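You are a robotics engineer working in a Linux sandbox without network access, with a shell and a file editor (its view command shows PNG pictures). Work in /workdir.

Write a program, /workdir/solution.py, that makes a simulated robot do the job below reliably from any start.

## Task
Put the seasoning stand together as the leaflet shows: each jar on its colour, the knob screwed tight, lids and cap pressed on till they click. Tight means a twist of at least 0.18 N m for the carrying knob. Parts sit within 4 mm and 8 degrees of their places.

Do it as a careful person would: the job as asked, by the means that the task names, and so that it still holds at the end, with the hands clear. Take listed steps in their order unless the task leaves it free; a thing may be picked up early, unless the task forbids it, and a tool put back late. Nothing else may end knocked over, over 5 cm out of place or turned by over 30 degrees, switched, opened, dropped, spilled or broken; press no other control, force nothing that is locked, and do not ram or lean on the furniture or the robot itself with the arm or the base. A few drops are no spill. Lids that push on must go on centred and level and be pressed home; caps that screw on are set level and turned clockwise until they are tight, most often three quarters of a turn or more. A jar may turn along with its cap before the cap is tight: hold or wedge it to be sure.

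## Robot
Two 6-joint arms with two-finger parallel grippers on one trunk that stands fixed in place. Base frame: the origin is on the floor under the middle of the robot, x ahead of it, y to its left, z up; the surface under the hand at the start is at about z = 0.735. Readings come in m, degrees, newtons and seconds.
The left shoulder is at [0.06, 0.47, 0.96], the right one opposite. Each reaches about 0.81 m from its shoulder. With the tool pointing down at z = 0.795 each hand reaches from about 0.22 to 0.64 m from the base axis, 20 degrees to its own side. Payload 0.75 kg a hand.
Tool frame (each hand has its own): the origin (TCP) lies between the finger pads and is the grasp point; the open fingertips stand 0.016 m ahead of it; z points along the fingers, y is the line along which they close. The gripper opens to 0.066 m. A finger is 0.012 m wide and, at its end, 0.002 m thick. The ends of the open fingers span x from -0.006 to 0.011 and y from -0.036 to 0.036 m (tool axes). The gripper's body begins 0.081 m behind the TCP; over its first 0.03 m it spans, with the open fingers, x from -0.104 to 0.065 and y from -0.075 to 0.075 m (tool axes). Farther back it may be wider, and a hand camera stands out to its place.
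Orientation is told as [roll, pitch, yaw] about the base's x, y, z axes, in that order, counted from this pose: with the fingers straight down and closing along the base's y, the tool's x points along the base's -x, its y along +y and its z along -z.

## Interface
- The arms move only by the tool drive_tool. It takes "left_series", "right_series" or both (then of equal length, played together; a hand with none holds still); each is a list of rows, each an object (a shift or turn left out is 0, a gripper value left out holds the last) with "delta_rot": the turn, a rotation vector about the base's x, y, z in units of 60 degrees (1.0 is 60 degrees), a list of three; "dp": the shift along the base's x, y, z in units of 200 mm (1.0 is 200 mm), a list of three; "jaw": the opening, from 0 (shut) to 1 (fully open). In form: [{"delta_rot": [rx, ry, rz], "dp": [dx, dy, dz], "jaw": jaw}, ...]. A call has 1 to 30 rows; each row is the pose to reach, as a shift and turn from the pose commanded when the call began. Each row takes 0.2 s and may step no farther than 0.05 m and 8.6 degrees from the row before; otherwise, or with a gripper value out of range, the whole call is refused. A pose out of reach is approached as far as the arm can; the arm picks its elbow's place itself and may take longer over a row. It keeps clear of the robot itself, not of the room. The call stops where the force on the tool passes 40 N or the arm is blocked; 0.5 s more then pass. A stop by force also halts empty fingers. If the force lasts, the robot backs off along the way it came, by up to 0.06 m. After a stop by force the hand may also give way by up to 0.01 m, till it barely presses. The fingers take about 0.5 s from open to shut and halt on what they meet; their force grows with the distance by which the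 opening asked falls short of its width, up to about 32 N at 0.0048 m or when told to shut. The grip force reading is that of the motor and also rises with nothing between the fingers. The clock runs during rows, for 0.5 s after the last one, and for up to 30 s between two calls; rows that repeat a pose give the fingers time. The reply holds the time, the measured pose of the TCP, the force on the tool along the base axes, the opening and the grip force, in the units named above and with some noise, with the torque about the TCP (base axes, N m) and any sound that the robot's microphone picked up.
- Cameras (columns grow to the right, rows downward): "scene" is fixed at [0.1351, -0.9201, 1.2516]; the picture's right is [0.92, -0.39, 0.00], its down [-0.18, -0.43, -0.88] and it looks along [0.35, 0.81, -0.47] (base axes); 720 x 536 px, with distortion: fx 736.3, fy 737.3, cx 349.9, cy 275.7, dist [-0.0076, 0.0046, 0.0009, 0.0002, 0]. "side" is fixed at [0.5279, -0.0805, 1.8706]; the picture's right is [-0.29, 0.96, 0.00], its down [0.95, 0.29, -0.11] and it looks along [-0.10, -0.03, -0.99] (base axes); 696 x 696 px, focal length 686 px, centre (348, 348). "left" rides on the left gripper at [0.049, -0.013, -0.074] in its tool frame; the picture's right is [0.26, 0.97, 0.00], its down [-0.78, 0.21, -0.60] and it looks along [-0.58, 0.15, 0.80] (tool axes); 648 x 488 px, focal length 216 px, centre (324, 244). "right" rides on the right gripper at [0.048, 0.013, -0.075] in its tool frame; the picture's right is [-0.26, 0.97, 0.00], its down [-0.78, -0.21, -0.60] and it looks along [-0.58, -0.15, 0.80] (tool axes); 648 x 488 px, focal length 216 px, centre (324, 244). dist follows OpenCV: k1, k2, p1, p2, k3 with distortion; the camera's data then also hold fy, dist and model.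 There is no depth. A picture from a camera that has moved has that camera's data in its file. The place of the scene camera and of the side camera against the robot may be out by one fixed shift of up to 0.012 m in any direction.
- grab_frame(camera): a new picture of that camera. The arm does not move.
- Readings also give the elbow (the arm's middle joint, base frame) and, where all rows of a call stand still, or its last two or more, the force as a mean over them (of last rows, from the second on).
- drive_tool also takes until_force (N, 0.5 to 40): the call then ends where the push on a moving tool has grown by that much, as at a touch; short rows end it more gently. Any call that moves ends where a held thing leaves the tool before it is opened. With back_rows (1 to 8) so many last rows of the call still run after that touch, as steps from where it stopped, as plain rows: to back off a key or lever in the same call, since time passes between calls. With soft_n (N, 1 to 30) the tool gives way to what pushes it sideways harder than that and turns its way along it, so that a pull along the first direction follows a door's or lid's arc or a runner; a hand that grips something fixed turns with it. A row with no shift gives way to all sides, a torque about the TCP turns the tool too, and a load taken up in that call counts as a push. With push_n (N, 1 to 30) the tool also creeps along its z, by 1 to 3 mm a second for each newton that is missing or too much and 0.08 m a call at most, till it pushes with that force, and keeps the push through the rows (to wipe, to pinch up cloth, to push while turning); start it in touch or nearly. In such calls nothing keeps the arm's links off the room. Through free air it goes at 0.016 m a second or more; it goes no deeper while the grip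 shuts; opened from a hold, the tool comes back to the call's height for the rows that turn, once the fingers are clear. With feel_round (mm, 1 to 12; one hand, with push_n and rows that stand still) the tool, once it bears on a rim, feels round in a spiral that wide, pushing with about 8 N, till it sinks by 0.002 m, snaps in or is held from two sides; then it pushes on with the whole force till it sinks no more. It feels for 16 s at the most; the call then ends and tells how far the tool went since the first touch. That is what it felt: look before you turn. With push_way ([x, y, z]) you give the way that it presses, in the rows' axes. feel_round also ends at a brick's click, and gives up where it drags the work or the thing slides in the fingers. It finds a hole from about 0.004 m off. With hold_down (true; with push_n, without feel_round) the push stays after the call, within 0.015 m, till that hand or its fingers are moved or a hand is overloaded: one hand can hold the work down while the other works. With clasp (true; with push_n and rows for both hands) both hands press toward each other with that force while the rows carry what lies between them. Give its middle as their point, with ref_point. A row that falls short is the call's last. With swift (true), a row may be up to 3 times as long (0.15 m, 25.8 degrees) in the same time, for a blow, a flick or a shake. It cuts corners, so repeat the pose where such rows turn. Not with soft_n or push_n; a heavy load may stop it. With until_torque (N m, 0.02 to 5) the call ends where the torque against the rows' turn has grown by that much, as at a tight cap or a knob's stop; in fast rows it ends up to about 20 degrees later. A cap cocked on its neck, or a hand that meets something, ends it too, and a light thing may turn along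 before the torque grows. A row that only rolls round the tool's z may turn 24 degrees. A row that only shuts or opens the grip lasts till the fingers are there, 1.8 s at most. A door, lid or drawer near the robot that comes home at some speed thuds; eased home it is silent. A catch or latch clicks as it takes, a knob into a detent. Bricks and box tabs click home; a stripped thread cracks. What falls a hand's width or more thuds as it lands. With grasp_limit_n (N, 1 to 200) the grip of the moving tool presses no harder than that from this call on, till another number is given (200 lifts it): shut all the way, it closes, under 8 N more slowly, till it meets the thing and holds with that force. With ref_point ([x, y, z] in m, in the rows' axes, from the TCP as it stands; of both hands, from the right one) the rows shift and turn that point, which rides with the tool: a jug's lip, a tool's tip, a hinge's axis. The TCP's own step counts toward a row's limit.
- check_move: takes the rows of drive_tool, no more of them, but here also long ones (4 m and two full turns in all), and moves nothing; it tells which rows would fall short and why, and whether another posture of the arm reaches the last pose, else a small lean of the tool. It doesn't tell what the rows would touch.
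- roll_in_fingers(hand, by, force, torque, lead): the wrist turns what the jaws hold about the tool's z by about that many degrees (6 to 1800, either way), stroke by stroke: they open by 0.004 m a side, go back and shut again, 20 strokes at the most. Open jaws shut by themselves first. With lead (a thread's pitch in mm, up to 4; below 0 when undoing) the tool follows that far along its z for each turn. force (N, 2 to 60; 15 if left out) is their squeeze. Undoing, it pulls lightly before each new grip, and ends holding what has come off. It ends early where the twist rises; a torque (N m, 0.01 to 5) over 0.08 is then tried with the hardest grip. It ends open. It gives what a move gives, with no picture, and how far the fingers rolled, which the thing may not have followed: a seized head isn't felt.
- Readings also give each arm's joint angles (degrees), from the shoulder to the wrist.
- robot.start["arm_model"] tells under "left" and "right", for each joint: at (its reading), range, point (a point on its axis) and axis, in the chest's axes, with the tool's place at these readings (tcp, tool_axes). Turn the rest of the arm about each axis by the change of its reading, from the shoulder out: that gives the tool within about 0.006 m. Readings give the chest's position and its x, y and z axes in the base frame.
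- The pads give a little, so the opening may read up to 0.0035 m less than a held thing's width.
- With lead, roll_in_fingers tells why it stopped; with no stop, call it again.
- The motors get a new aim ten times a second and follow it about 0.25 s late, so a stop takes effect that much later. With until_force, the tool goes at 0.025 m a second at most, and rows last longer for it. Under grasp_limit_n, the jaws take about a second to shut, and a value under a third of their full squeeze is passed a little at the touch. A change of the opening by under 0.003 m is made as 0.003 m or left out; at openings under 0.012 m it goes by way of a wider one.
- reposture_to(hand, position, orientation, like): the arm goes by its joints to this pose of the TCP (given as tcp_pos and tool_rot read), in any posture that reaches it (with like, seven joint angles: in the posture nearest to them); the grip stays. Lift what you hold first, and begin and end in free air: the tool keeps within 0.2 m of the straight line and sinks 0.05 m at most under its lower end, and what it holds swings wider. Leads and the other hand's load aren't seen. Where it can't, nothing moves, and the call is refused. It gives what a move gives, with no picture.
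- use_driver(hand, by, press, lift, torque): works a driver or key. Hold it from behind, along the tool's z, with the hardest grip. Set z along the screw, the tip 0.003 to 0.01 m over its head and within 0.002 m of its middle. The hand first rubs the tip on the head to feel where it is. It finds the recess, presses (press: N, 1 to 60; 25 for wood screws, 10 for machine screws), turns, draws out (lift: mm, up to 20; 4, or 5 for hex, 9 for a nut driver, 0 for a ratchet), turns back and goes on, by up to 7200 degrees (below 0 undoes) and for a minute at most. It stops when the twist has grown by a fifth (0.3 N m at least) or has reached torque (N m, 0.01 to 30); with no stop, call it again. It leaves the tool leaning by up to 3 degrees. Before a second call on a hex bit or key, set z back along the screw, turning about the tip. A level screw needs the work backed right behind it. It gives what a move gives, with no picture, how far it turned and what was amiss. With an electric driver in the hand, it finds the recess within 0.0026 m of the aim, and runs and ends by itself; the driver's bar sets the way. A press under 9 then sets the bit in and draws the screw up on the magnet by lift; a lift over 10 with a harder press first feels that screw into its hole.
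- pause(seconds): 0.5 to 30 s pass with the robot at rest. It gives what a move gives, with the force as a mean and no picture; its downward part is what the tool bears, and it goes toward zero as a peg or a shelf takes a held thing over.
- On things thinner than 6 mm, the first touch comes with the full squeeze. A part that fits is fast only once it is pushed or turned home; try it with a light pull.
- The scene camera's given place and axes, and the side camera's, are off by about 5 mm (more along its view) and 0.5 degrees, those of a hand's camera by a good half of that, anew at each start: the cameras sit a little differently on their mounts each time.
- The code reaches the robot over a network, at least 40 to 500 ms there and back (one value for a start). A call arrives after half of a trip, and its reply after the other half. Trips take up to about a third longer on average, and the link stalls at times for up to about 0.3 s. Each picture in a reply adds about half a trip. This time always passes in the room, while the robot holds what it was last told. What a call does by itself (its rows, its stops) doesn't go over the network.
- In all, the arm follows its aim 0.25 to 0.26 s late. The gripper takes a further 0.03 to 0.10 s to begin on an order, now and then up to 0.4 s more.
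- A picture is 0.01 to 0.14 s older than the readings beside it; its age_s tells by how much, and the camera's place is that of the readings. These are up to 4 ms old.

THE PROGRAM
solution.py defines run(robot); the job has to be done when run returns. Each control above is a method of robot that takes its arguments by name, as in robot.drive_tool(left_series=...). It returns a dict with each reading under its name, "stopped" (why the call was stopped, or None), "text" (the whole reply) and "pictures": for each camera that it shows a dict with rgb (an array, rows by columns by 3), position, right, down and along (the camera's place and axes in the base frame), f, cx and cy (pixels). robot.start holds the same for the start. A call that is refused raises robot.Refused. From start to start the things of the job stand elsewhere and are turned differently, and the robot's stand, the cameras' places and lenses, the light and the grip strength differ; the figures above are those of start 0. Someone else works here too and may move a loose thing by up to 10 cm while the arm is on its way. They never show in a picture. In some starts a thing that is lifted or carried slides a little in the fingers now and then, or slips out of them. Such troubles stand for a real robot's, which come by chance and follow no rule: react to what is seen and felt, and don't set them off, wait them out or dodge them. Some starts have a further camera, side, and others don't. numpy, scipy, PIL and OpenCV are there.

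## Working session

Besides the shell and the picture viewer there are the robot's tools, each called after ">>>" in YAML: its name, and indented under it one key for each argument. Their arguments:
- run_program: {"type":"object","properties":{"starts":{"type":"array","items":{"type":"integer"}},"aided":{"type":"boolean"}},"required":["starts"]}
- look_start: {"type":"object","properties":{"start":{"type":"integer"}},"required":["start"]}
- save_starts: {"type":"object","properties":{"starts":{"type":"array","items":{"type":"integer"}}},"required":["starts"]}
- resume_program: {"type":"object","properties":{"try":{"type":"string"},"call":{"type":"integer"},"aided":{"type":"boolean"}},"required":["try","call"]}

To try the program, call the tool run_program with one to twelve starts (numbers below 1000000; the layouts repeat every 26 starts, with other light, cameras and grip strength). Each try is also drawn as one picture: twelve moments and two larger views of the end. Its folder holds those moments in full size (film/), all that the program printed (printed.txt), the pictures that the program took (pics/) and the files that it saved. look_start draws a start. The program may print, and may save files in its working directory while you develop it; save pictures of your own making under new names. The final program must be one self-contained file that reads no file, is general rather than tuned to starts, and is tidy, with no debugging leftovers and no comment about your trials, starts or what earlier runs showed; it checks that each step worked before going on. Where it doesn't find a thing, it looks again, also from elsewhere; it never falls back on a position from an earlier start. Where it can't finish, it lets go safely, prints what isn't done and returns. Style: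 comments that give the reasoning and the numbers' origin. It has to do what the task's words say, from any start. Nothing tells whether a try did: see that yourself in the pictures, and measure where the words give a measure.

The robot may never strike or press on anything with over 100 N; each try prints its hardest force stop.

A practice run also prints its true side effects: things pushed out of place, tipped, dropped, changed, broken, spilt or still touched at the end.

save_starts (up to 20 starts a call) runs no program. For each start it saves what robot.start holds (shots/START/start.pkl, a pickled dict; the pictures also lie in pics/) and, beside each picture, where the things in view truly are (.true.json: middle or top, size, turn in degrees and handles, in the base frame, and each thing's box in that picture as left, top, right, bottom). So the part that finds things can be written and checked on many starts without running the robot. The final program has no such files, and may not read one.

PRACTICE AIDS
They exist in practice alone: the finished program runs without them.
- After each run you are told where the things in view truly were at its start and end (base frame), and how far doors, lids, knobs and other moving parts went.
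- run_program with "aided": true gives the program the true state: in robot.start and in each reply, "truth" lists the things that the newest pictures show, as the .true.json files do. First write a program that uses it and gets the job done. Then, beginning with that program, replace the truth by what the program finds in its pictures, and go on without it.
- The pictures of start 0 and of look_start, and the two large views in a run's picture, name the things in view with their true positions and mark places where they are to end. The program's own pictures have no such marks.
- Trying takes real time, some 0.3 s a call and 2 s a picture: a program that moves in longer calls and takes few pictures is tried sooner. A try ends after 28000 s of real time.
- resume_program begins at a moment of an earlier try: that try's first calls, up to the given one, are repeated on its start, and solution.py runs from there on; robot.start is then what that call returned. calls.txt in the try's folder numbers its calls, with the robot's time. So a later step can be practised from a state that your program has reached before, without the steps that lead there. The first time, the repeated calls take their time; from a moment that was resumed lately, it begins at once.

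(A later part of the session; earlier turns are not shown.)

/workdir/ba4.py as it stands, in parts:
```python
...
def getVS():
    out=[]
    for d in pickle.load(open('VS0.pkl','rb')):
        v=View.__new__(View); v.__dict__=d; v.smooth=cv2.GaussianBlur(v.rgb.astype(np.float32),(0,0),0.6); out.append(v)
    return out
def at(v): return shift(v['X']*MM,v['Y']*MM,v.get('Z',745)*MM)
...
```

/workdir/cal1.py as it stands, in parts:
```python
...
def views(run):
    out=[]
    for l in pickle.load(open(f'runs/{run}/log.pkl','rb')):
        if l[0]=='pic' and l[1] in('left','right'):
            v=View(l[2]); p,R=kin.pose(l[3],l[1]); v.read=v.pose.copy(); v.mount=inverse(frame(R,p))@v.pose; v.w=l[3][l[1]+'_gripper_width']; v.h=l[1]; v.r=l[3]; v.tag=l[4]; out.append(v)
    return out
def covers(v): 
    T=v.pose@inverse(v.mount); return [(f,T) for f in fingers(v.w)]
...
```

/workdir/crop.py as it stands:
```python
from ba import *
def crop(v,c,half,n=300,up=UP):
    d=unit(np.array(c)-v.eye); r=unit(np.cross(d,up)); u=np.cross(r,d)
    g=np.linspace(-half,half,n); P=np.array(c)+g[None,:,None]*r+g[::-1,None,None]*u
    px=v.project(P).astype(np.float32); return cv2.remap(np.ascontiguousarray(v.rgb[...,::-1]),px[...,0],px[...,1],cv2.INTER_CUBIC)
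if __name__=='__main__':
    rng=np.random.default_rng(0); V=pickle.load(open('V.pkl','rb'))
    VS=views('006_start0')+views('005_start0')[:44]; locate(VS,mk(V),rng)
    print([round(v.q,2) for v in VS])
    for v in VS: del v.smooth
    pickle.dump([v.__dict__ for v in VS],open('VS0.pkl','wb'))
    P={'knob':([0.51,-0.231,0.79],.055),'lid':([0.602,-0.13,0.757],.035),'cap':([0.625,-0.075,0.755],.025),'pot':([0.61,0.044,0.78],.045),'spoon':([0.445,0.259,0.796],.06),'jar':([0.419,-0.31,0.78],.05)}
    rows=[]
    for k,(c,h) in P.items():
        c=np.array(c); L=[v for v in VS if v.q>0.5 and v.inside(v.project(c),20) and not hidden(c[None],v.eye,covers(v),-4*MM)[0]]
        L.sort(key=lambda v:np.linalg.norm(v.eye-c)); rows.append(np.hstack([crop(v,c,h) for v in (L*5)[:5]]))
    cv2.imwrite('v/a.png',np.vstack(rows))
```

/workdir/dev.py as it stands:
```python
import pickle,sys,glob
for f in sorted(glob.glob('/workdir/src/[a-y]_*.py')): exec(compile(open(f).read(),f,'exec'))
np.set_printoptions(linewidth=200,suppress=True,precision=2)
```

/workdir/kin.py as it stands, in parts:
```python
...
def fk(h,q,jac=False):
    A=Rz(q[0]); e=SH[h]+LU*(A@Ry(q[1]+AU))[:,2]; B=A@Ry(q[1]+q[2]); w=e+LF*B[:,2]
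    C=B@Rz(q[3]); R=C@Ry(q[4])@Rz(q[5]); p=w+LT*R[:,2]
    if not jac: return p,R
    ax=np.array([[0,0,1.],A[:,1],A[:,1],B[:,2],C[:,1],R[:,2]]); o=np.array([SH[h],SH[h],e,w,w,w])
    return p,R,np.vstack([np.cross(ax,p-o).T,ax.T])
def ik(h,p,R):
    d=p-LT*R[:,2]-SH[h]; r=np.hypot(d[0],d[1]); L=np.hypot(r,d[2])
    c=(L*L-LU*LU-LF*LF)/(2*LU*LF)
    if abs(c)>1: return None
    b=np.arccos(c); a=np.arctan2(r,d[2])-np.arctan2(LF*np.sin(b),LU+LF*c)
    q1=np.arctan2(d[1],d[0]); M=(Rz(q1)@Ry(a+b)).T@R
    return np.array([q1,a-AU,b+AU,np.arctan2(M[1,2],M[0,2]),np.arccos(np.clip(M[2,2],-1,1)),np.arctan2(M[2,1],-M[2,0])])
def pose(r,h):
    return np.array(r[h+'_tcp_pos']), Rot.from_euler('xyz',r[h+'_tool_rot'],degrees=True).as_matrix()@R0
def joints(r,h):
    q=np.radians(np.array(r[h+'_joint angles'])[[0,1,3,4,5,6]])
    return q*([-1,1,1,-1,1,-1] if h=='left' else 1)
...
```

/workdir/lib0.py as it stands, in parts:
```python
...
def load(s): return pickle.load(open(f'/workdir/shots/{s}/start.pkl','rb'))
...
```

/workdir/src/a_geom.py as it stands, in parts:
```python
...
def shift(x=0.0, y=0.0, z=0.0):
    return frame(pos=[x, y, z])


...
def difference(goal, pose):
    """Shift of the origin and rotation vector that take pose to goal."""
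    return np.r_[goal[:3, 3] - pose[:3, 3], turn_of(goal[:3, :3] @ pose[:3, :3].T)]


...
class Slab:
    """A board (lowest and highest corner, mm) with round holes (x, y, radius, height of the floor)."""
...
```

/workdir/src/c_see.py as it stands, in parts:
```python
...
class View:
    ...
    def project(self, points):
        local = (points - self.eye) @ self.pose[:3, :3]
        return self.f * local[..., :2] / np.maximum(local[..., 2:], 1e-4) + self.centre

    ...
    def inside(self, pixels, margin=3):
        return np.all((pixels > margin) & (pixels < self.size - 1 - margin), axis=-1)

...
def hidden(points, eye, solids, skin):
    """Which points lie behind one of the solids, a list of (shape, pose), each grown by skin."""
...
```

View /workdir/v/a.png

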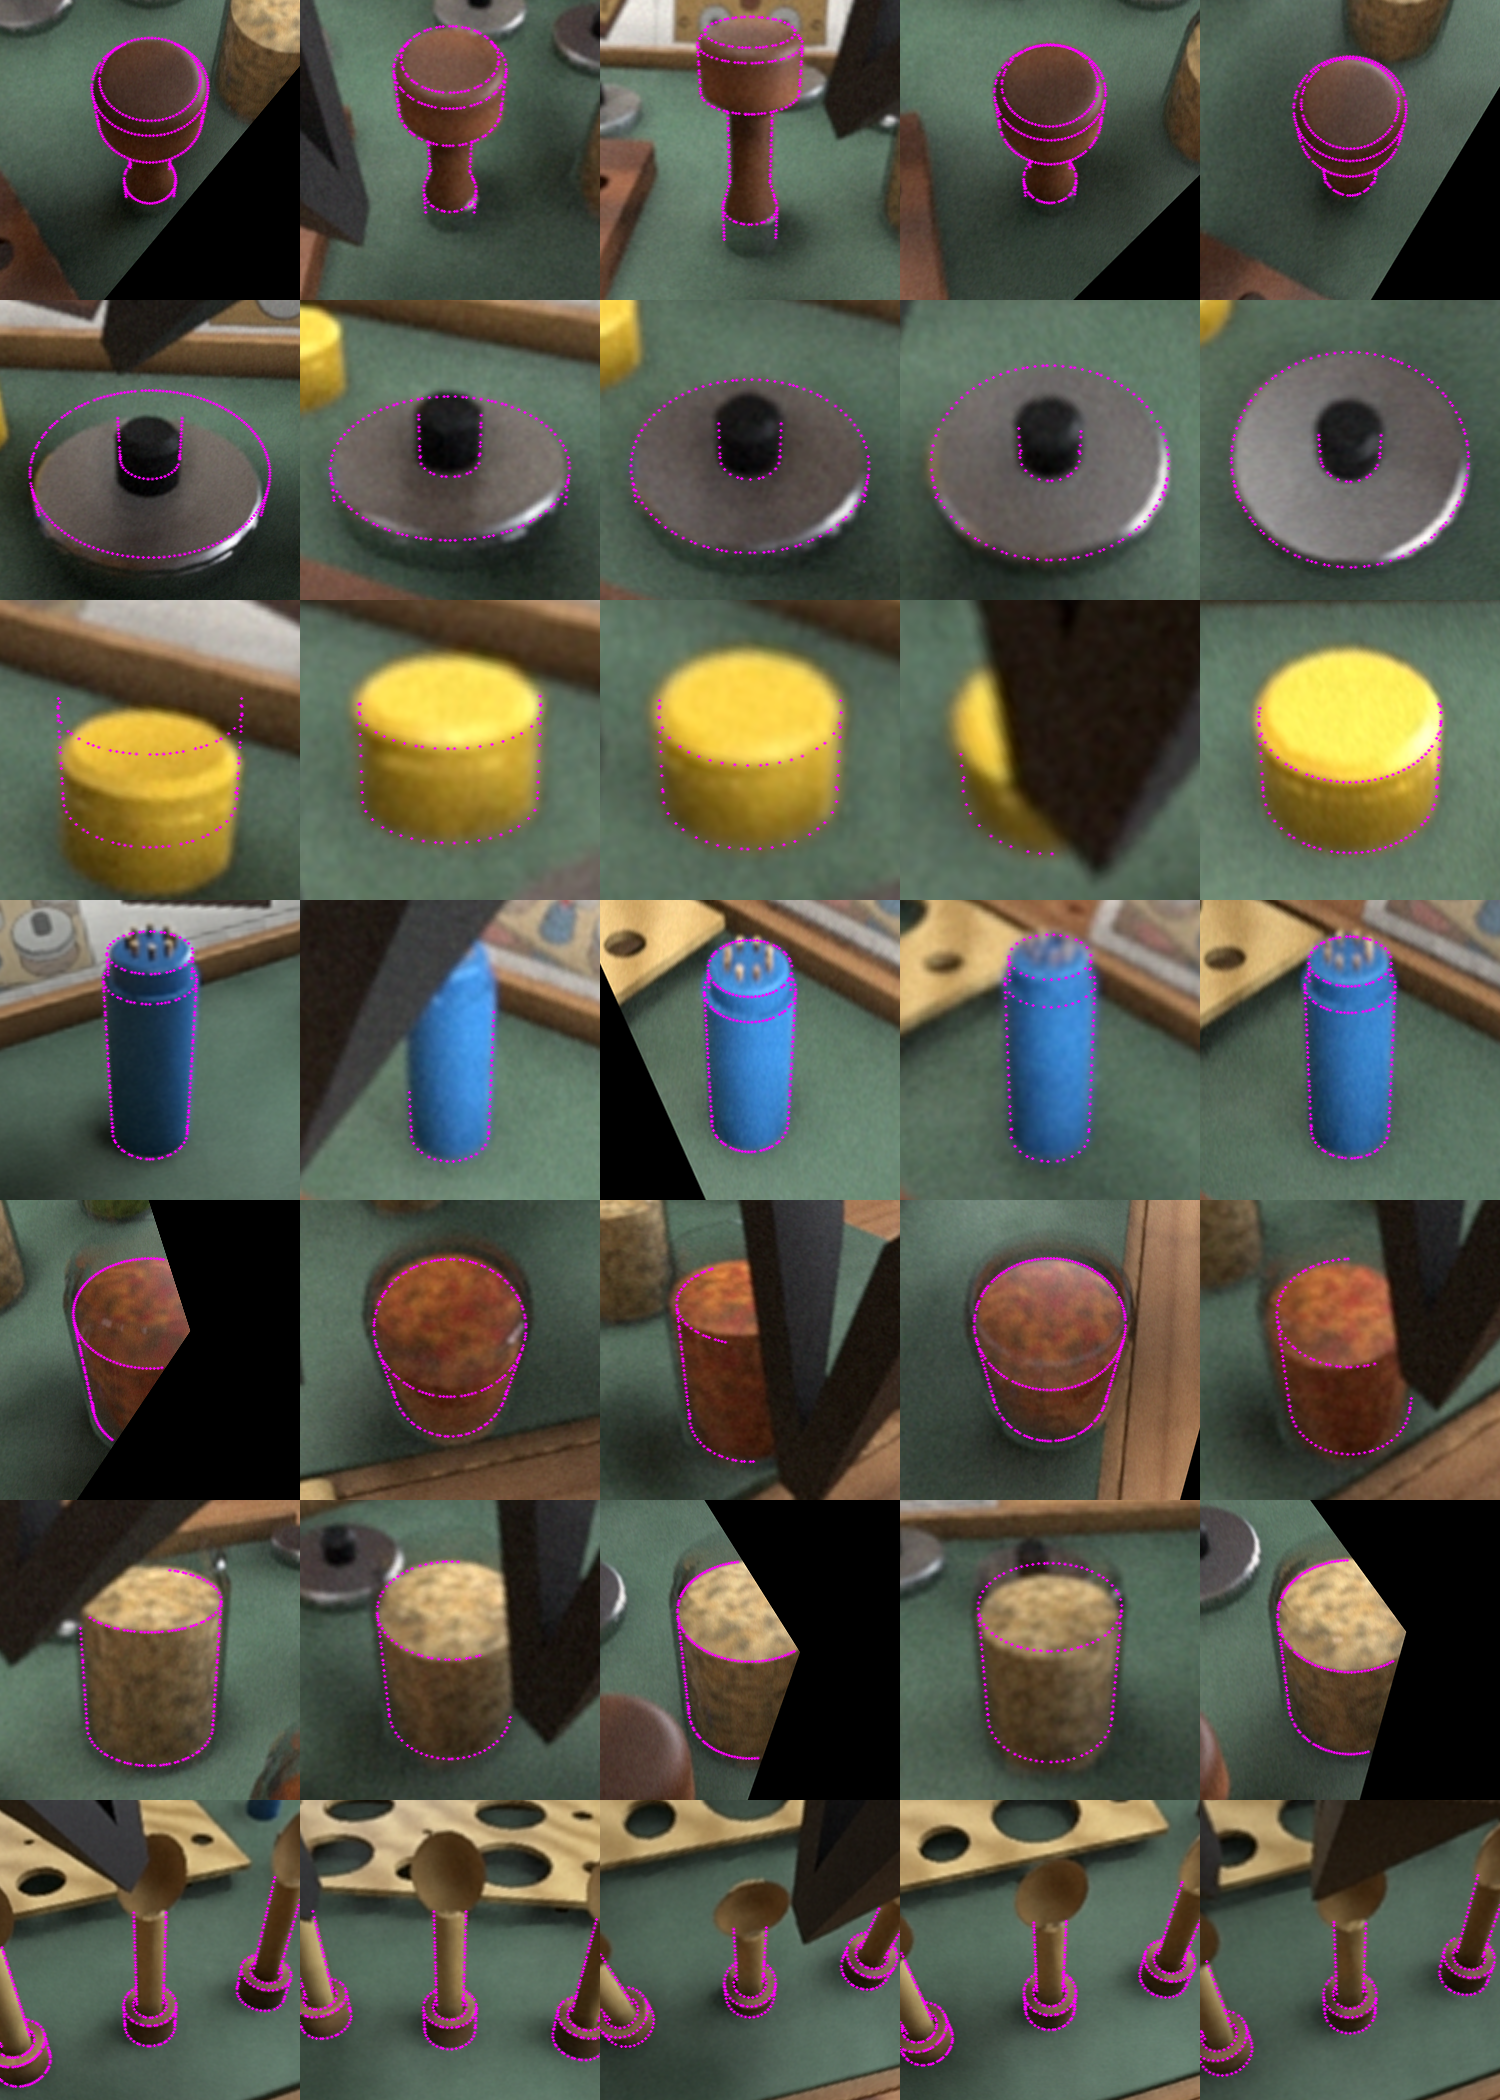

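```bash
cd /workdir && export OMP_NUM_THREADS=1 OPENBLAS_NUM_THREADS=1 && cat > an4.py <<'EOF'
from dev import *
import kin
for run in ('007_start8','005_start0','005_start8','005_start20'):
  L=pickle.load(open(f'runs/{run}/log.pkl','rb'))
  for h in ('right','left'):
    X=[];T=[];Q=[]
    for l in L:
        if l[0]=='move' and l[1]==h:
            r=l[3]; q=kin.ik(h,*kin.pose(r,h)); p,R,J=kin.fk(h,q,1)
            T.append(J.T@np.r_[r[h+'_wrist_force'],r[h+'_moment']]); X.append((l[2]-q)/DEG); Q.append(q/DEG)
    X,T,Q=map(np.array,(X,T,Q))
    if len(X)<20: continue
    print(run,h,len(X))
    for j in range(6):
        A=np.c_[T[:,j],np.ones(len(T))]; c=np.linalg.lstsq(A,X[:,j],rcond=None)[0]
        print('  j',j,'deg/Nm %.2f off %.2f'%tuple(c),'lag std %.2f res %.2f'%(X[:,j].std(),(X[:,j]-A@c).std()),'tau pct',np.percentile(T[:,j],[3,50,97]))
    if run=='007_start8': print(np.c_[X,T][40:80])
print(L[-2][3]['text'] if L[-2][0]=='move' else L[-1][3]['text'])
EOF
python an4.py
```

```text
007_start8 right 248
  j 0 deg/Nm -0.13 off 0.25 lag std 0.14 res 0.13 tau pct [-0.56  0.01  0.45]
  j 1 deg/Nm -0.26 off 0.21 lag std 0.34 res 0.28 tau pct [-1.35  0.04  1.35]
  j 2 deg/Nm -0.03 off -1.45 lag std 0.19 res 0.19 tau pct [-1.87  0.27  2.93]
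  j 3 deg/Nm -0.09 off -0.80 lag std 0.11 res 0.11 tau pct [-0.19  0.01  0.19]
  j 4 deg/Nm -0.14 off 0.61 lag std 0.20 res 0.17 tau pct [-1.21  0.2   1.91]
  j 5 deg/Nm -2.36 off 0.52 lag std 0.20 res 0.16 tau pct [-0.1  -0.    0.11]
[[ 0.53  0.59 -1.43 -0.88  0.93  0.71 -0.32 -0.57 -0.19 -0.16  0.11 -0.1 ]
 [ 0.39  0.66 -1.36 -0.65  0.72  0.46  0.32 -0.44  0.73 -0.02  0.75 -0.09]
 [ 0.43  0.47 -1.33 -0.76  0.23  0.54  0.16  0.59  2.93 -0.    2.09 -0.06]
 [ 0.42  0.52 -1.15 -0.76  0.16  0.54 -0.01 -0.41  0.43 -0.08  0.56 -0.04]
 [ 0.4   0.68 -1.24 -0.72  0.53  0.49 -0.12 -1.74 -1.26 -0.1  -0.23 -0.05]
 [ 0.38  0.84 -1.35 -0.69  0.83  0.46  0.45 -1.35 -1.2   0.08 -0.37 -0.05]
 [ 0.42  0.77 -1.29 -0.77  0.59  0.63 -0.11 -1.54 -0.35 -0.09  0.31 -0.05]
 [ 0.42  0.92 -1.37 -0.76  0.68  0.63 -0.09 -1.14 -0.56 -0.1   0.07 -0.06]
 [ 0.4   0.83 -1.21 -0.77  0.65  0.61  0.1  -0.92 -0.03 -0.01  0.34 -0.01]
 [ 0.38  0.68 -1.24 -0.72  0.48  0.56 -0.06 -0.76 -0.24 -0.1   0.19 -0.06]
 [ 0.4   0.9  -1.56 -0.81  0.94  0.62 -0.47 -1.18 -1.06 -0.21 -0.32 -0.05]
 [ 0.4   0.76 -1.62 -0.79  0.58  0.6  -0.18  0.19  1.64 -0.11  1.19 -0.05]
 [ 0.39  0.88 -1.57 -0.78  0.66  0.58  0.19 -0.94 -0.59  0.01 -0.04 -0.01]
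 [ 0.39  0.74 -1.61 -0.79  0.59  0.59 -0.08  0.27  1.66 -0.08  1.16 -0.03]
 [ 0.4   0.56 -1.56 -0.82  0.38  0.61 -0.85  0.73  2.33 -0.33  1.52 -0.05]
 [ 0.36  0.42 -1.53 -0.7   0.31  0.52 -0.09  0.66  1.69 -0.06  1.13 -0.03]
 [ 0.39  0.29 -1.55 -0.76  0.73  0.58 -0.45 -0.19  0.16 -0.16  0.15 -0.  ]
 [ 0.4   0.09 -1.45 -0.79  0.48  0.6   0.52  0.3   0.78  0.18  0.46 -0.02]
 [ 0.37 -0.06 -1.43 -0.7   0.25  0.53 -0.51  1.14  0.91 -0.14  0.26 -0.04]
 [ 0.36 -0.15 -1.53 -0.67  0.49  0.51 -0.1   0.57  0.27 -0.01 -0.06 -0.01]
 [ 0.32 -0.37 -1.37 -0.63  0.7   0.45 -0.32 -0.13 -1.66 -0.12 -1.25 -0.04]
 [ 0.33 -0.54 -1.31 -0.64  0.56  0.47  0.06  0.8  -0.13 -0.05 -0.46 -0.05]
 [ 0.35 -0.7  -1.26 -0.69  0.22  0.51  0.34  1.53  1.02  0.08  0.15 -0.06]
 [ 0.32 -0.72 -1.34 -0.68  0.17  0.48 -0.17  1.31  1.38 -0.08  0.5  -0.02]
 [ 0.34 -0.93 -1.19 -0.74  0.48  0.53  0.19  1.38 -0.34 -0.01 -0.85 -0.03]
 [ 0.34 -1.03 -1.23 -0.76  0.37  0.53  0.08  1.66  0.26 -0.04 -0.53 -0.04]
 [ 0.32 -1.13 -1.23 -0.78  0.13  0.52  0.26  0.97 -0.25  0.01 -0.57 -0.05]
 [ 0.35 -1.14 -1.29 -0.86  0.35  0.59 -0.52  1.7   0.78 -0.2  -0.12  0.  ]
 [ 0.35 -1.29 -1.18 -0.88  0.05  0.6   0.45  2.45  1.19  0.12 -0.11 -0.  ]
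 [ 0.3  -0.71 -1.29 -0.58  0.82  0.43 -0.05  0.71 -1.38 -0.1  -1.43 -0.08]
 [ 0.3  -0.84 -1.27 -0.59  0.67  0.44  0.71  0.11 -2.35  0.15 -2.   -0.06]
 [ 0.32 -0.99 -1.29 -0.64  0.39  0.47 -0.29  1.72  0.37 -0.14 -0.46 -0.02]
 [ 0.31 -0.86 -1.25 -0.68  0.58  0.49 -0.18  0.58 -1.58 -0.1  -1.54 -0.04]
 [ 0.31 -0.99 -1.24 -0.71  0.36  0.5  -0.11  1.69 -0.2  -0.03 -0.9   0.05]
 [ 0.31 -0.8  -1.15 -0.74  0.53  0.53  0.08 -0.08 -3.04 -0.04 -2.37 -0.03]
 [ 0.32  0.51 -1.36 -0.87  0.55  0.59  0.32 -0.45  0.41  0.04  0.49 -0.02]
 [ 0.31  0.49 -1.18 -0.85  0.54  0.47 -0.17 -1.04 -1.26 -0.1  -0.54  0.  ]
 [ 0.3   0.51 -1.33 -0.86  0.81  0.57  0.2  -1.01 -1.71  0.02 -0.89 -0.01]
 [ 0.32  0.5  -1.59 -0.88  1.14  0.59  0.26 -0.68 -1.34  0.08 -0.73 -0.01]
 [ 0.28  0.41 -1.3  -0.91  0.69  0.47 -0.09 -0.3   0.62 -0.02  0.55  0.02]]
005_start0 right 42
  j 0 deg/Nm -0.16 off 0.07 lag std 0.20 res 0.19 tau pct [-0.62 -0.02  0.58]
  j 1 deg/Nm 0.45 off -0.23 lag std 0.83 res 0.77 tau pct [-1.02  0.3   1.63]
  j 2 deg/Nm -0.26 off -1.36 lag std 0.92 res 0.67 tau pct [-3.25  0.25  3.46]
  j 3 deg/Nm -0.35 off -0.54 lag std 0.54 res 0.53 tau pct [-0.27  0.06  0.31]
  j 4 deg/Nm 0.10 off 0.61 lag std 0.59 res 0.56 tau pct [-2.75  0.29  2.84]
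  j 5 deg/Nm -2.94 off 0.40 lag std 0.58 res 0.49 tau pct [-0.16  0.03  0.14]
005_start0 left 42
  j 0 deg/Nm -0.20 off -0.49 lag std 0.22 res 0.20 tau pct [-0.78 -0.01  1.19]
  j 1 deg/Nm 0.34 off -0.25 lag std 0.74 res 0.70 tau pct [-0.65  0.37  2.01]
  j 2 deg/Nm -0.15 off -0.23 lag std 0.81 res 0.67 tau pct [-3.45  1.44  4.01]
  j 3 deg/Nm -0.32 off 1.37 lag std 0.41 res 0.41 tau pct [-0.29  0.    0.31]
  j 4 deg/Nm -0.04 off -0.56 lag std 0.67 res 0.66 tau pct [-2.67  0.92  3.39]
  j 5 deg/Nm -2.74 off -1.14 lag std 0.48 res 0.43 tau pct [-0.13  0.01  0.13]
005_start8 right 42
  j 0 deg/Nm -0.03 off 0.17 lag std 0.18 res 0.18 tau pct [-0.53  0.01  0.62]
  j 1 deg/Nm 0.33 off -0.30 lag std 0.79 res 0.75 tau pct [-1.24  0.24  1.77]
  j 2 deg/Nm -0.22 off -1.00 lag std 0.88 res 0.67 tau pct [-3.35 -0.96  3.44]
  j 3 deg/Nm -1.48 off -0.79 lag std 0.50 res 0.45 tau pct [-0.22  0.06  0.3 ]
  j 4 deg/Nm 0.06 off 0.20 lag std 0.66 res 0.65 tau pct [-2.84 -0.59  2.9 ]
  j 5 deg/Nm -2.59 off 0.65 lag std 0.54 res 0.49 tau pct [-0.13  0.06  0.14]
005_start8 left 42
  j 0 deg/Nm -0.14 off -0.44 lag std 0.23 res 0.22 tau pct [-0.67  0.06  0.93]
  j 1 deg/Nm 0.32 off -0.20 lag std 0.71 res 0.67 tau pct [-0.59  0.52  1.8 ]
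  j 2 deg/Nm -0.13 off -0.52 lag std 0.81 res 0.73 tau pct [-3.58  1.28  3.91]
  j 3 deg/Nm -0.45 off 1.29 lag std 0.44 res 0.43 tau pct [-0.27  0.02  0.27]
  j 4 deg/Nm -0.07 off -0.38 lag std 0.69 res 0.67 tau pct [-2.64  0.39  3.19]
  j 5 deg/Nm -3.05 off -1.05 lag std 0.57 res 0.49 tau pct [-0.14  0.05  0.13]
005_start20 right 42
  j 0 deg/Nm -0.10 off 0.12 lag std 0.24 res 0.24 tau pct [-0.55  0.03  0.56]
  j 1 deg/Nm 0.63 off -0.34 lag std 0.90 res 0.72 tau pct [-1.03  0.4   2.01]
  j 2 deg/Nm -0.30 off -1.18 lag std 1.20 res 0.87 tau pct [-3.63  0.37  3.87]
  j 3 deg/Nm -0.56 off -0.60 lag std 0.43 res 0.42 tau pct [-0.17  0.04  0.38]
  j 4 deg/Nm 0.12 off 0.35 lag std 0.75 res 0.71 tau pct [-2.99  0.41  3.14]
  j 5 deg/Nm -2.33 off 0.43 lag std 0.49 res 0.44 tau pct [-0.15  0.03  0.14]
005_start20 left 42
  j 0 deg/Nm -0.09 off -0.43 lag std 0.25 res 0.25 tau pct [-0.71 -0.09  1.09]
  j 1 deg/Nm 0.19 off -0.12 lag std 0.69 res 0.68 tau pct [-0.48  0.5   2.29]
  j 2 deg/Nm -0.10 off -0.30 lag std 0.83 res 0.77 tau pct [-3.29  0.45  4.11]
  j 3 deg/Nm -0.84 off 1.30 lag std 0.43 res 0.42 tau pct [-0.2   0.02  0.22]
  j 4 deg/Nm -0.09 off -0.53 lag std 0.73 res 0.71 tau pct [-2.58  0.01  3.31]
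  j 5 deg/Nm -2.92 off -1.01 lag std 0.56 res 0.50 tau pct [-0.12  0.02  0.11]
t: 224.1
left_tcp_pos: [0.301, 0.4486, 1.0076]
left_tool_rot: [-1.2, -0.2, -0.1]
left_wrist_force: [5.1, -1.2, 1.1]
left_moment: [0.05, -0.11, 0.1]
left_gripper_width: 0.0655
left_gripper_force: 0.1
left_joint angles: [4.2, -21.4, 0.0, 121.7, 1.2, 79.4, 3.8]
left_elbow: [0.006, 0.4741, 1.2609]
right_tcp_pos: [0.2981, -0.4502, 1.0024]
right_tool_rot: [0.6, -0.1, 0.0]
right_wrist_force: [-0.6, 0.1, 0.0]
right_moment: [0.0, -0.03, -0.03]
right_gripper_width: 0.0655
right_gripper_force: 0.1
right_joint angles: [4.3, -21.7, 0.0, 123.0, 0.6, 78.6, 4.2]
right_elbow: [0.0051, -0.4741, 1.261]
left joints allow a turn about the tool's z of: [170.0, -170.0]
chest position: [-0.0001, -0.0003, 0.96]
chest axes: [[1.0, 0.0, 0.0], [0.0, 1.0, 0.0], [0.0, 0.0, 1.0]]
```

```bash
cd /workdir && export OMP_NUM_THREADS=1 OPENBLAS_NUM_THREADS=1 && cat > an5.py <<'EOF'
from cal1 import *
VS=[v for v in views('005_start8') if v.h=='right']
D=np.array([difference(v.mount,VS[0].mount) for v in VS])/np.r_[[MM]*3,[DEG]*3]; print(D.std(0)); print(D[:6])
L=pickle.load(open(f'runs/007_start8/log.pkl','rb')); h='right'
R=[]
for l in L:
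    if l[0]=='move':
        r=l[3]; q=kin.ik(h,*kin.pose(r,h)); R.append(np.r_[l[2]/DEG,kin.joints(r,h)/DEG,(kin.joints(r,h)-q)/DEG,np.array(r[h+'_tcp_pos'])/MM,r[h+'_wrist_force']])
R=np.array(R); print(R[:,12:18].std(0)); np.set_printoptions(precision=1)
print(np.c_[R[:,:6]-R[1,:6],R[:,6:12]-R[1,:6],R[:,18:21]-R[1,18:21],R[:,21:]][2:78])
EOF
python an5.py; sed -n 1,8p runs/007_start8/calls.txt; python -c "
import pickle
d=pickle.load(open('/workdir/shots/0/start.pkl','rb')); print({k:v for k,v in d['pictures']['right'].items() if k!='rgb'}); print(d.keys())"
```

```text
[0.34 0.22 0.2  0.05 0.05 0.04]
[[ 0.    0.    0.    0.    0.    0.  ]
 [ 0.47 -0.16 -0.14 -0.05  0.02  0.07]
 [ 0.73  0.07 -0.43 -0.13  0.06 -0.03]
 [ 0.55 -0.28 -0.18  0.02  0.   -0.01]
 [ 0.48 -0.2  -0.11  0.02  0.11 -0.02]
 [ 0.76  0.1  -0.5   0.04  0.08  0.08]]
[0.04 0.04 0.06 0.05 0.06 0.05]
[[ 0.1  0.   0.  ... -0.9 -2.3  3.1]
 [ 0.3  0.   0.  ...  0.  -0.3  2.4]
 [ 0.5  0.   0.  ... -2.  -2.4  2.1]
 ...
 [ 0.   0.   0.  ... -2.4 -1.7  1.2]
 [ 0.   0.   0.2 ...  2.2  1.9  1.6]
 [ 0.   0.   0.3 ...  3.1  3.8  1.3]]
1 3.0 s drive_tool
2 5.0 s drive_tool
3 6.1 s drive_tool
4 6.9 s drive_tool
5 7.7 s drive_tool
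6 8.5 s drive_tool
7 9.3 s drive_tool
8 10.1 s drive_tool
{'position': array([ 0.3262, -0.2941,  1.1511]), 'right': array([ 0.2539,  0.9671, -0.0119]), 'down': array([ 0.786 , -0.1991,  0.5851]), 'along': array([ 0.5636, -0.158 , -0.8108]), 'f': 216.4, 'cx': 324.0, 'cy': 244.0, 'age_s': 0.036}
dict_keys(['stopped', 'text', 't', 'left_tcp_pos', 'left_tool_rot', 'left_wrist_force', 'left_moment', 'left_gripper_width', 'left_gripper_force', 'left_joint angles', 'left_elbow', 'right_tcp_pos', 'right_tool_rot', 'right_wrist_force', 'right_moment', 'right_gripper_width', 'right_gripper_force', 'right_joint angles', 'right_elbow', 'chest position', 'chest axes', 'pictures', 'arm_model'])
```

```bash
cd /workdir && export OMP_NUM_THREADS=1 OPENBLAS_NUM_THREADS=1 && sed -i 's/np.set_printoptions(precision=1)/np.set_printoptions(precision=1,threshold=99999)/; s/\[2:78\]/[list(range(2,16))+list(range(39,60))+list(range(76,90))+list(range(150,164))]/' an5.py && python an5.py | tail -63
```

```text
[[  0.1   0.    0.    0.    0.    0.   -0.4  -0.6   1.    0.8  -0.5  -0.6  -0.3   0.2  -1.5  -0.9  -2.3   3.1]
 [  0.3   0.    0.    0.    0.    0.   -0.3  -0.5   1.    0.8  -0.5  -0.6  -0.7   0.5  -1.7   0.   -0.3   2.4]
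 [  0.5   0.    0.    0.    0.    0.   -0.1  -0.5   1.    0.8  -0.5  -0.6  -2.4   1.9  -2.2  -2.   -2.4   2.1]
 [  0.6   0.    0.    0.    0.    0.   -0.1  -0.4   1.    0.9  -0.5  -0.6  -2.9   2.   -2.8  -1.7  -2.9   1.5]
 [  0.8   0.    0.    0.    0.    0.    0.1  -0.4   1.    0.9  -0.5  -0.6  -4.2   3.3  -3.   -0.6  -1.1   2.7]
 [  0.9   0.    0.    0.    0.    0.    0.5  -0.4   1.    0.7  -0.5  -0.6  -5.9   4.9  -3.1  -0.2  -0.1   2. ]
 [  1.1   0.    0.    0.    0.    0.    0.5  -0.4   1.    0.8  -0.5  -0.6  -6.3   5.1  -3.2  -3.   -3.2   0.6]
 [  1.2   0.    0.    0.    0.    0.    0.6  -0.4   1.    0.8  -0.5  -0.6  -7.2   6.   -3.3  -0.9  -1.9   1.7]
 [  1.4   0.    0.    0.    0.    0.    0.7  -0.4   1.    0.8  -0.5  -0.6  -8.3   6.8  -3.4  -0.6   0.1   1.2]
 [  1.5   0.    0.    0.    0.    0.    0.8  -0.3   1.    0.9  -0.3  -0.6  -9.3   7.4  -3.8  -2.2  -3.1   1.7]
 [  1.6   0.    0.    0.    0.    0.    1.   -0.3   1.    0.9  -0.3  -0.6 -11.    8.5  -3.8  -3.7  -4.9   0.3]
 [  1.8   0.    0.    0.    0.    0.    1.4  -0.3   1.    0.6  -0.1  -0.6 -13.3  10.   -4.   -5.3  -6.1   0. ]
 [  2.    0.    0.    0.    0.    0.    1.5  -0.3   0.9   0.8  -0.4  -0.6 -13.3  11.5  -4.1   1.2   0.5   2. ]
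 [  2.1   0.    0.    0.    0.    0.    1.6  -0.3   0.9   0.8  -0.4  -0.6 -14.4  12.4  -4.1   1.    0.4   1.1]
 [  0.    0.1   0.    0.    0.    0.   -0.5  -0.2   1.1   0.9  -0.7  -0.8   0.2  -1.4  -6.    3.5   1.9   2.7]
 [  0.    0.3   0.    0.    0.    0.   -0.5  -0.1   1.3   0.9  -0.9  -0.8   0.1  -1.7  -6.9   0.2  -0.9   1.2]
 [  0.    0.4   0.    0.    0.    0.   -0.4  -0.1   1.3   0.7  -0.7  -0.6  -0.7  -1.6  -7.4  -3.2  -2.7   1.4]
 [  0.    0.6   0.    0.    0.    0.   -0.4   0.3   1.2   0.7  -0.2  -0.6  -2.1  -3.1 -10.7  -7.7  -7.8   0.6]
 [  0.    0.8   0.    0.    0.    0.   -0.4   0.4   1.1   0.7  -0.1  -0.6  -1.8  -2.7 -10.8  -1.8  -2.    1.3]
 [  0.    0.9   0.    0.    0.    0.   -0.4   0.4   1.    0.7  -0.4  -0.6  -1.3  -2.  -10.9   1.1   0.7   3.2]
 [  0.    1.    0.    0.    0.    0.   -0.4   0.4   1.1   0.7  -0.6  -0.6  -1.   -1.6 -11.3   0.8   1.9   2.3]
 [  0.    1.2   0.    0.    0.    0.   -0.4   0.6   1.2   0.7  -0.5  -0.6  -1.5  -2.3 -13.2  -1.4  -1.9   3.1]
 [  0.    1.4   0.    0.    0.    0.   -0.4   0.6   1.2   0.7  -0.5  -0.6  -1.6  -2.4 -13.6   0.   -0.4   2.3]
 [  0.    1.5   0.    0.    0.    0.   -0.4   0.8   1.2   0.7  -0.6  -0.6  -1.5  -2.  -15.   -1.6  -1.4   2. ]
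 [  0.    1.6   0.    0.    0.    0.   -0.4   1.1   1.2   0.7  -0.4  -0.6  -2.4  -2.9 -18.1  -0.3  -0.6   1.7]
 [  0.    1.8   0.    0.    0.    0.   -0.4   1.1   1.4   0.7  -0.8  -0.6  -2.4  -2.8 -19.    1.9   0.6   2. ]
 [  0.    2.    0.    0.    0.    0.   -0.4   1.4   1.4   0.7  -0.4  -0.6  -3.8  -4.3 -22.2  -4.2  -5.    0.7]
 [  0.    2.1   0.    0.    0.    0.   -0.4   1.4   1.4   0.7  -0.5  -0.6  -3.5  -3.9 -22.2   0.    0.5   1.8]
 [  0.    2.    0.    0.    0.    0.   -0.4   1.4   1.4   0.7  -0.4  -0.6  -3.8  -4.2 -22.4  -4.3  -4.8   0.5]
 [  0.    1.8   0.    0.    0.    0.   -0.4   1.4   1.4   0.7  -0.3  -0.6  -4.2  -4.6 -22.5  -4.4  -7.    0. ]
 [  0.    1.6   0.    0.    0.    0.   -0.4   1.4   1.3   0.7  -0.1  -0.6  -4.2  -4.6 -22.2  -3.5  -4.   -0.1]
 [  0.    1.5   0.    0.    0.    0.   -0.4   1.4   1.3   0.7  -0.5  -0.6  -3.2  -3.7 -22.   -0.3  -1.5   0.4]
 [  0.    1.4   0.    0.    0.    0.   -0.4   1.4   1.3   0.7  -0.4  -0.6  -3.5  -4.  -22.   -2.5  -1.3  -0.2]
 [  0.    1.2   0.    0.    0.    0.   -0.4   1.4   1.3   0.7  -0.2  -0.6  -4.   -4.5 -22.    0.   -1.5  -1.9]
 [  0.    1.    0.    0.    0.    0.   -0.3   1.4   1.3   0.7  -0.3  -0.6  -3.7  -4.2 -21.9   0.2  -0.1  -1.2]
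 [  0.    0.    0.2   0.    0.    0.   -0.3  -0.3   1.2   0.8  -0.4  -0.6  -1.8  -0.7  -4.7   2.2   1.9   1.6]
 [  0.    0.    0.3   0.    0.    0.   -0.3  -0.3   1.4   0.8  -0.6  -0.6  -2.2  -1.   -6.    3.1   3.8   1.3]
 [  0.    0.    0.5   0.    0.    0.   -0.3  -0.3   1.8   0.8  -0.9  -0.6  -2.8  -1.8  -8.2   2.5   3.3   0.8]
 [  0.    0.    0.6   0.    0.    0.   -0.3  -0.3   1.8   0.9  -0.7  -0.6  -3.8  -2.2  -8.5  -2.3  -2.6   0.9]
 [  0.    0.    0.8   0.    0.    0.   -0.3  -0.3   1.8   0.7  -0.6  -0.6  -3.5  -2.8  -8.5   2.3   1.1   1.6]
 [  0.    0.    0.9   0.    0.    0.   -0.3  -0.3   1.9   0.7  -0.5  -0.6  -4.   -2.9  -8.7  -0.8  -1.1   0.5]
 [  0.    0.    1.    0.    0.    0.   -0.3  -0.3   2.2   0.8  -0.7  -0.6  -4.7  -3.8 -10.6   2.9   3.5   2. ]
 [  0.    0.    1.2   0.    0.    0.   -0.3  -0.3   2.2   0.9  -0.6  -0.6  -5.5  -4.1 -11.   -1.7  -1.3   2.2]
 [  0.    0.    1.4   0.    0.    0.   -0.3  -0.3   2.5   0.9  -0.8  -0.6  -6.   -4.4 -12.6   3.1   2.9   1.7]
 [  0.    0.    1.5   0.    0.    0.   -0.3  -0.3   2.9   0.9  -1.   -0.6  -6.7  -5.4 -14.5   2.3   2.9   1.8]
 [  0.    0.    1.7   0.    0.    0.   -0.3  -0.3   2.9   0.7  -0.2  -0.6  -8.1  -7.7 -15.1  -5.1  -4.8  -0.2]
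 [  0.    0.    1.8   0.    0.    0.   -0.3  -0.3   2.9   0.7  -0.3  -0.6  -7.9  -7.4 -15.1  -1.5  -1.8   1.4]
 [  0.    0.    2.    0.    0.    0.   -0.3  -0.2   3.    0.7  -0.6  -0.6  -7.9  -7.1 -15.6   3.    2.7   2. ]
 [  0.    0.    2.1   0.    0.    0.   -0.3  -0.2   3.3   0.8  -0.7  -0.6  -8.9  -7.8 -16.9   2.    0.5   1.2]
 [  0.    0.    0.    0.    0.2   0.   -0.2  -0.    1.3   0.7  -0.2  -0.6  -2.9  -1.6  -8.1  -0.3   0.1   0. ]
 [  0.    0.    0.    0.    0.3   0.   -0.2  -0.    1.3   0.7  -0.4  -0.6  -2.4  -1.1  -8.1   3.7   4.4   1.3]
 [  0.    0.    0.    0.    0.4   0.   -0.2  -0.    1.3   0.7  -0.4  -0.6  -2.5  -1.1  -8.2   4.2   4.    1.7]
 [  0.    0.    0.    0.    0.6   0.   -0.2  -0.    1.3   0.8   0.1  -0.6  -4.4  -2.4  -8.6  -3.1  -3.1   0.6]
 [  0.    0.    0.    0.    0.8   0.   -0.2  -0.    1.3   0.8   0.1  -0.6  -4.4  -2.4  -8.6   0.4   1.4   0.5]
 [  0.    0.    0.    0.    0.9   0.   -0.2  -0.    1.4   0.8  -0.   -0.6  -4.2  -2.3  -9.    4.    4.9   1.1]
 [  0.    0.    0.    0.    1.    0.   -0.2  -0.    1.4   0.9   0.6  -0.6  -5.9  -4.1  -9.5  -0.3   0.   -0.1]
 [  0.    0.    0.    0.    1.2   0.   -0.2  -0.    1.4   0.8   0.6  -0.6  -5.6  -4.3  -9.5  -0.2  -1.1   0. ]
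 [  0.    0.    0.    0.    1.4   0.   -0.2  -0.    1.4   0.8   0.5  -0.6  -5.4  -3.9  -9.5   3.9   4.2   0.7]
 [  0.    0.    0.    0.    1.5   0.   -0.2  -0.    1.5   0.9   1.2  -0.6  -7.4  -5.5  -9.7  -5.1  -4.2  -0.5]
 [  0.    0.    0.    0.    1.7   0.   -0.2  -0.    1.4   0.9   1.2  -0.6  -7.4  -5.5  -9.7  -0.7  -0.5   0.2]
 [  0.    0.    0.    0.    1.8   0.   -0.3  -0.    1.4   0.9   1.2  -0.6  -7.4  -5.5  -9.7  -0.5  -0.1   0.1]
 [  0.    0.    0.    0.    2.    0.   -0.3  -0.    1.4   0.8   1.2  -0.6  -7.1  -5.8  -9.7  -0.5  -0.2   0.9]
 [  0.    0.    0.    0.    2.1   0.   -0.3  -0.    1.4   0.8   1.2  -0.6  -7.1  -5.8  -9.7   0.8   0.9   0.5]]
```

```bash
cd /workdir && export OMP_NUM_THREADS=1 OPENBLAS_NUM_THREADS=1 && cat > m1.py <<'EOF'
# far rim, rails, leaflet, spoon bowl: look at them
from ba4 import *
VS=[v for v in getVS() if v.q>0.8]
P={'rim':([0.68,-0.05,0.75],.04),'rimR':([0.68,-0.47,0.75],.05),'plateR':([0.54,0.11,0.755],.04),'plateL':([0.54,0.34,0.755],.05),'stud':([0.482,-0.0556,0.79],.035),'bowl':([0.445,0.259,0.83],.025)}
rows=[]
for k,(c,h) in P.items():
    c=np.array(c); L=[v for v in VS if v.inside(v.project(c),20) and not hidden(c[None],v.eye,covers(v),-4*MM)[0]]
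    L.sort(key=lambda v:np.linalg.norm(v.eye-c)+(v.eye[2]-c[2])); rows.append(np.hstack([crop(v,c,h,260) for v in (L*6)[:6]]))
cv2.imwrite('v/a.png',np.vstack(rows))
EOF
python m1.py
```

```text
(no output)
```

View /workdir/v/a.png

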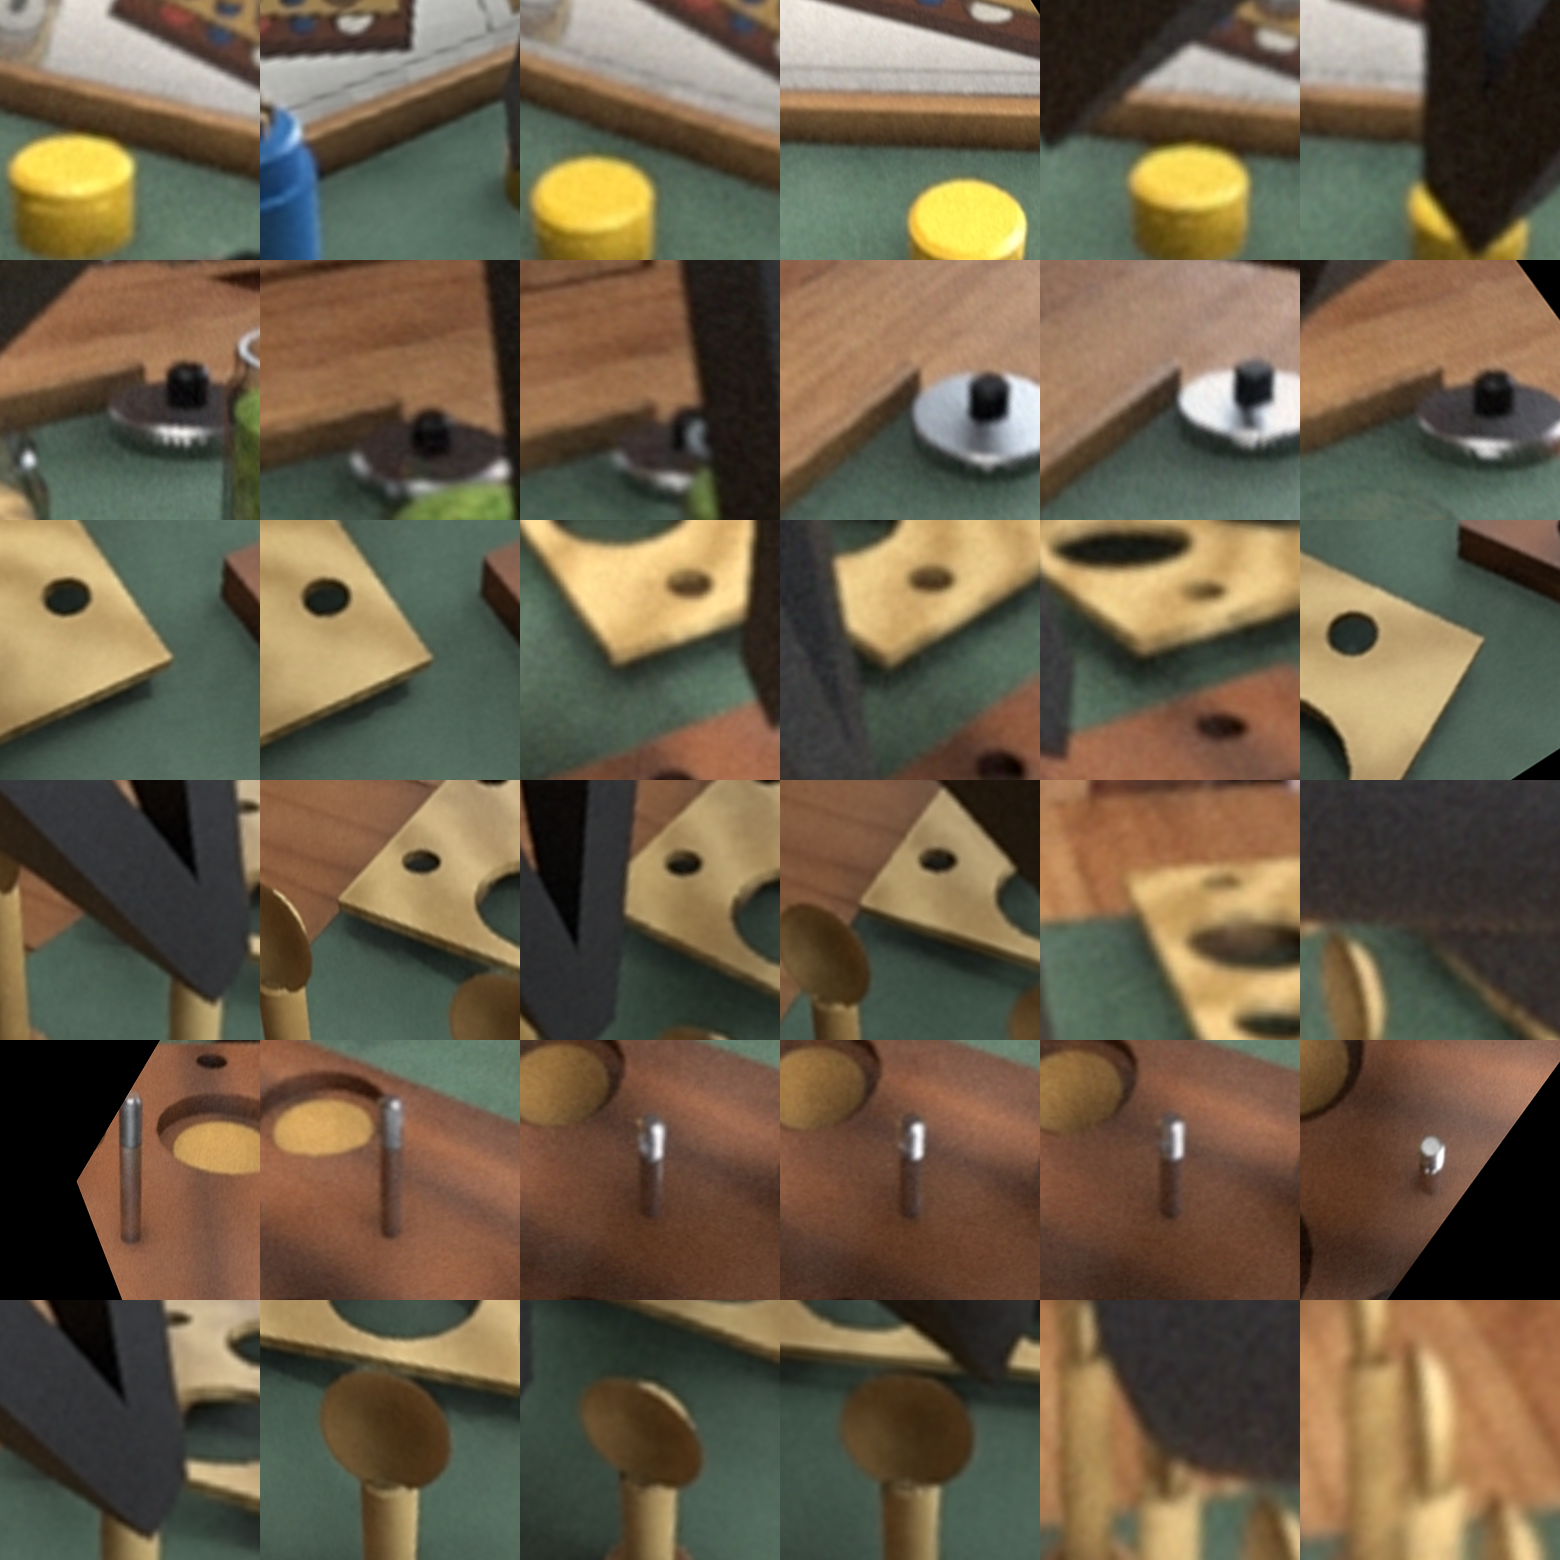

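```bash
cd /workdir && export OMP_NUM_THREADS=1 OPENBLAS_NUM_THREADS=1 && cat > m2.py <<'EOF'
from ba4 import *
class Wire:
    def __init__(s,r): s.r=r
    def edges(s,e): return s.r
    def blocks(s,p,e,k): return np.zeros(len(p),bool)
def ell(v):
    a=np.arange(80)*np.pi/40; a=a[np.sin(a)>-0.85]
    return np.c_[v['x']+v['k']*np.sin(a),v['a']*np.cos(a),v['z']+v['b']*np.sin(a),0*a,-v['a']*np.sin(a)*np.pi/40,v['b']*np.cos(a)*np.pi/40]*MM
VS=[v for v in getVS() if v.q>0.8]
L=[v for v in VS if v.h=='left' and np.linalg.norm(v.eye-[0.445,0.229,0.83])<0.3]
V=dict(x=-2,k=0,a=13,z=86,b=17)
ba(L,lambda v:[(Wire(ell(v)),shift(0.4453,0.1991+0.06*k,0.745)) for k in(-1,0,1,2)],V,list(V),laps=10,cam=False,w0=3)
V=dict(x0=195,x1=203,h=12,y0=-415,y1=415)
ba(VS,lambda v:[(Slab([v['x0'],v['y0'],0],[v['x1'],v['y1'],v['h']]),shift(0.4822,-0.0556,0.745))],V,list(V),laps=10,cam=False,w0=3)
print(pickle.load(open('V.pkl','rb')))
V=dict(X=595,Y=229,Z=761)
S=mk(pickle.load(open('V.pkl','rb')))
ba(VS,lambda v:[(S[3][0],at(v))],V,list(V),laps=6,cam=False,w0=2)
EOF
python m2.py
```

```text
[0.81 0.55] 7 lens 216.40000027936438 [323.5 243.5] 9.079250646758223e-08
x=-3.13(0.05) k=0.06(0.06) a=12.86(0.06) z=86.56(0.12) b=17.18(0.16)
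[0.86 0.42] 55 lens 216.39999818286088 [323.5 243.5] -3.5383115917144324e-07
x0=194.91(0.08) x1=194.91(0.08) h=14.47(0.05) y0=-407.87(1.11) y1=412.73(4.47)
{'wx': np.float64(34.962636648990646), 'wy': np.float64(55.956752662102645), 'sx': np.float64(34.94977688961462), 'sy': np.float64(107.9075556626748), 'bx': np.float64(69.88588369402443), 'by': np.float64(124.89747521661945), 'bh': np.float64(19.480357554656454), 'wr': np.float64(25.672688367273555), 'wf': np.float64(10.020810499417898), 'sr': np.float64(6.6673974324087775), 'sf': np.float64(10.227502643802485), 'px': np.float64(-45.95996272430453), 'pr': np.float64(13.763977712439242), 'pf': np.float64(10.153049305202), 'dr': np.float64(18.902905402792026), 'df': np.float64(10.018778524237614), 'mx0': np.float64(-86.86271197060847), 'mx1': np.float64(195.0469885782875), 'my0': np.float64(-416.2917917459707), 'my1': np.float64(418.66481889571827), 'Wr': np.float64(26.494375947315973), 'Sr': np.float64(7.612294405481986), 'Pr': np.float64(14.630999789203742), 'Cr': np.float64(3.446664784857682), 'tr': np.float64(2.9112387422146027), 'th': np.float64(67.2807599851821), 'X': np.float64(482.17463320752756), 'Y': np.float64(-55.6054677152329), 'pz': 761}
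[0.72 0.54] 45 lens 216.39999818286088 [323.5 243.5] 5.185656924094228e-08
X=595.07(0.02) Y=229.05(0.02) Z=760.86(0.03)
```

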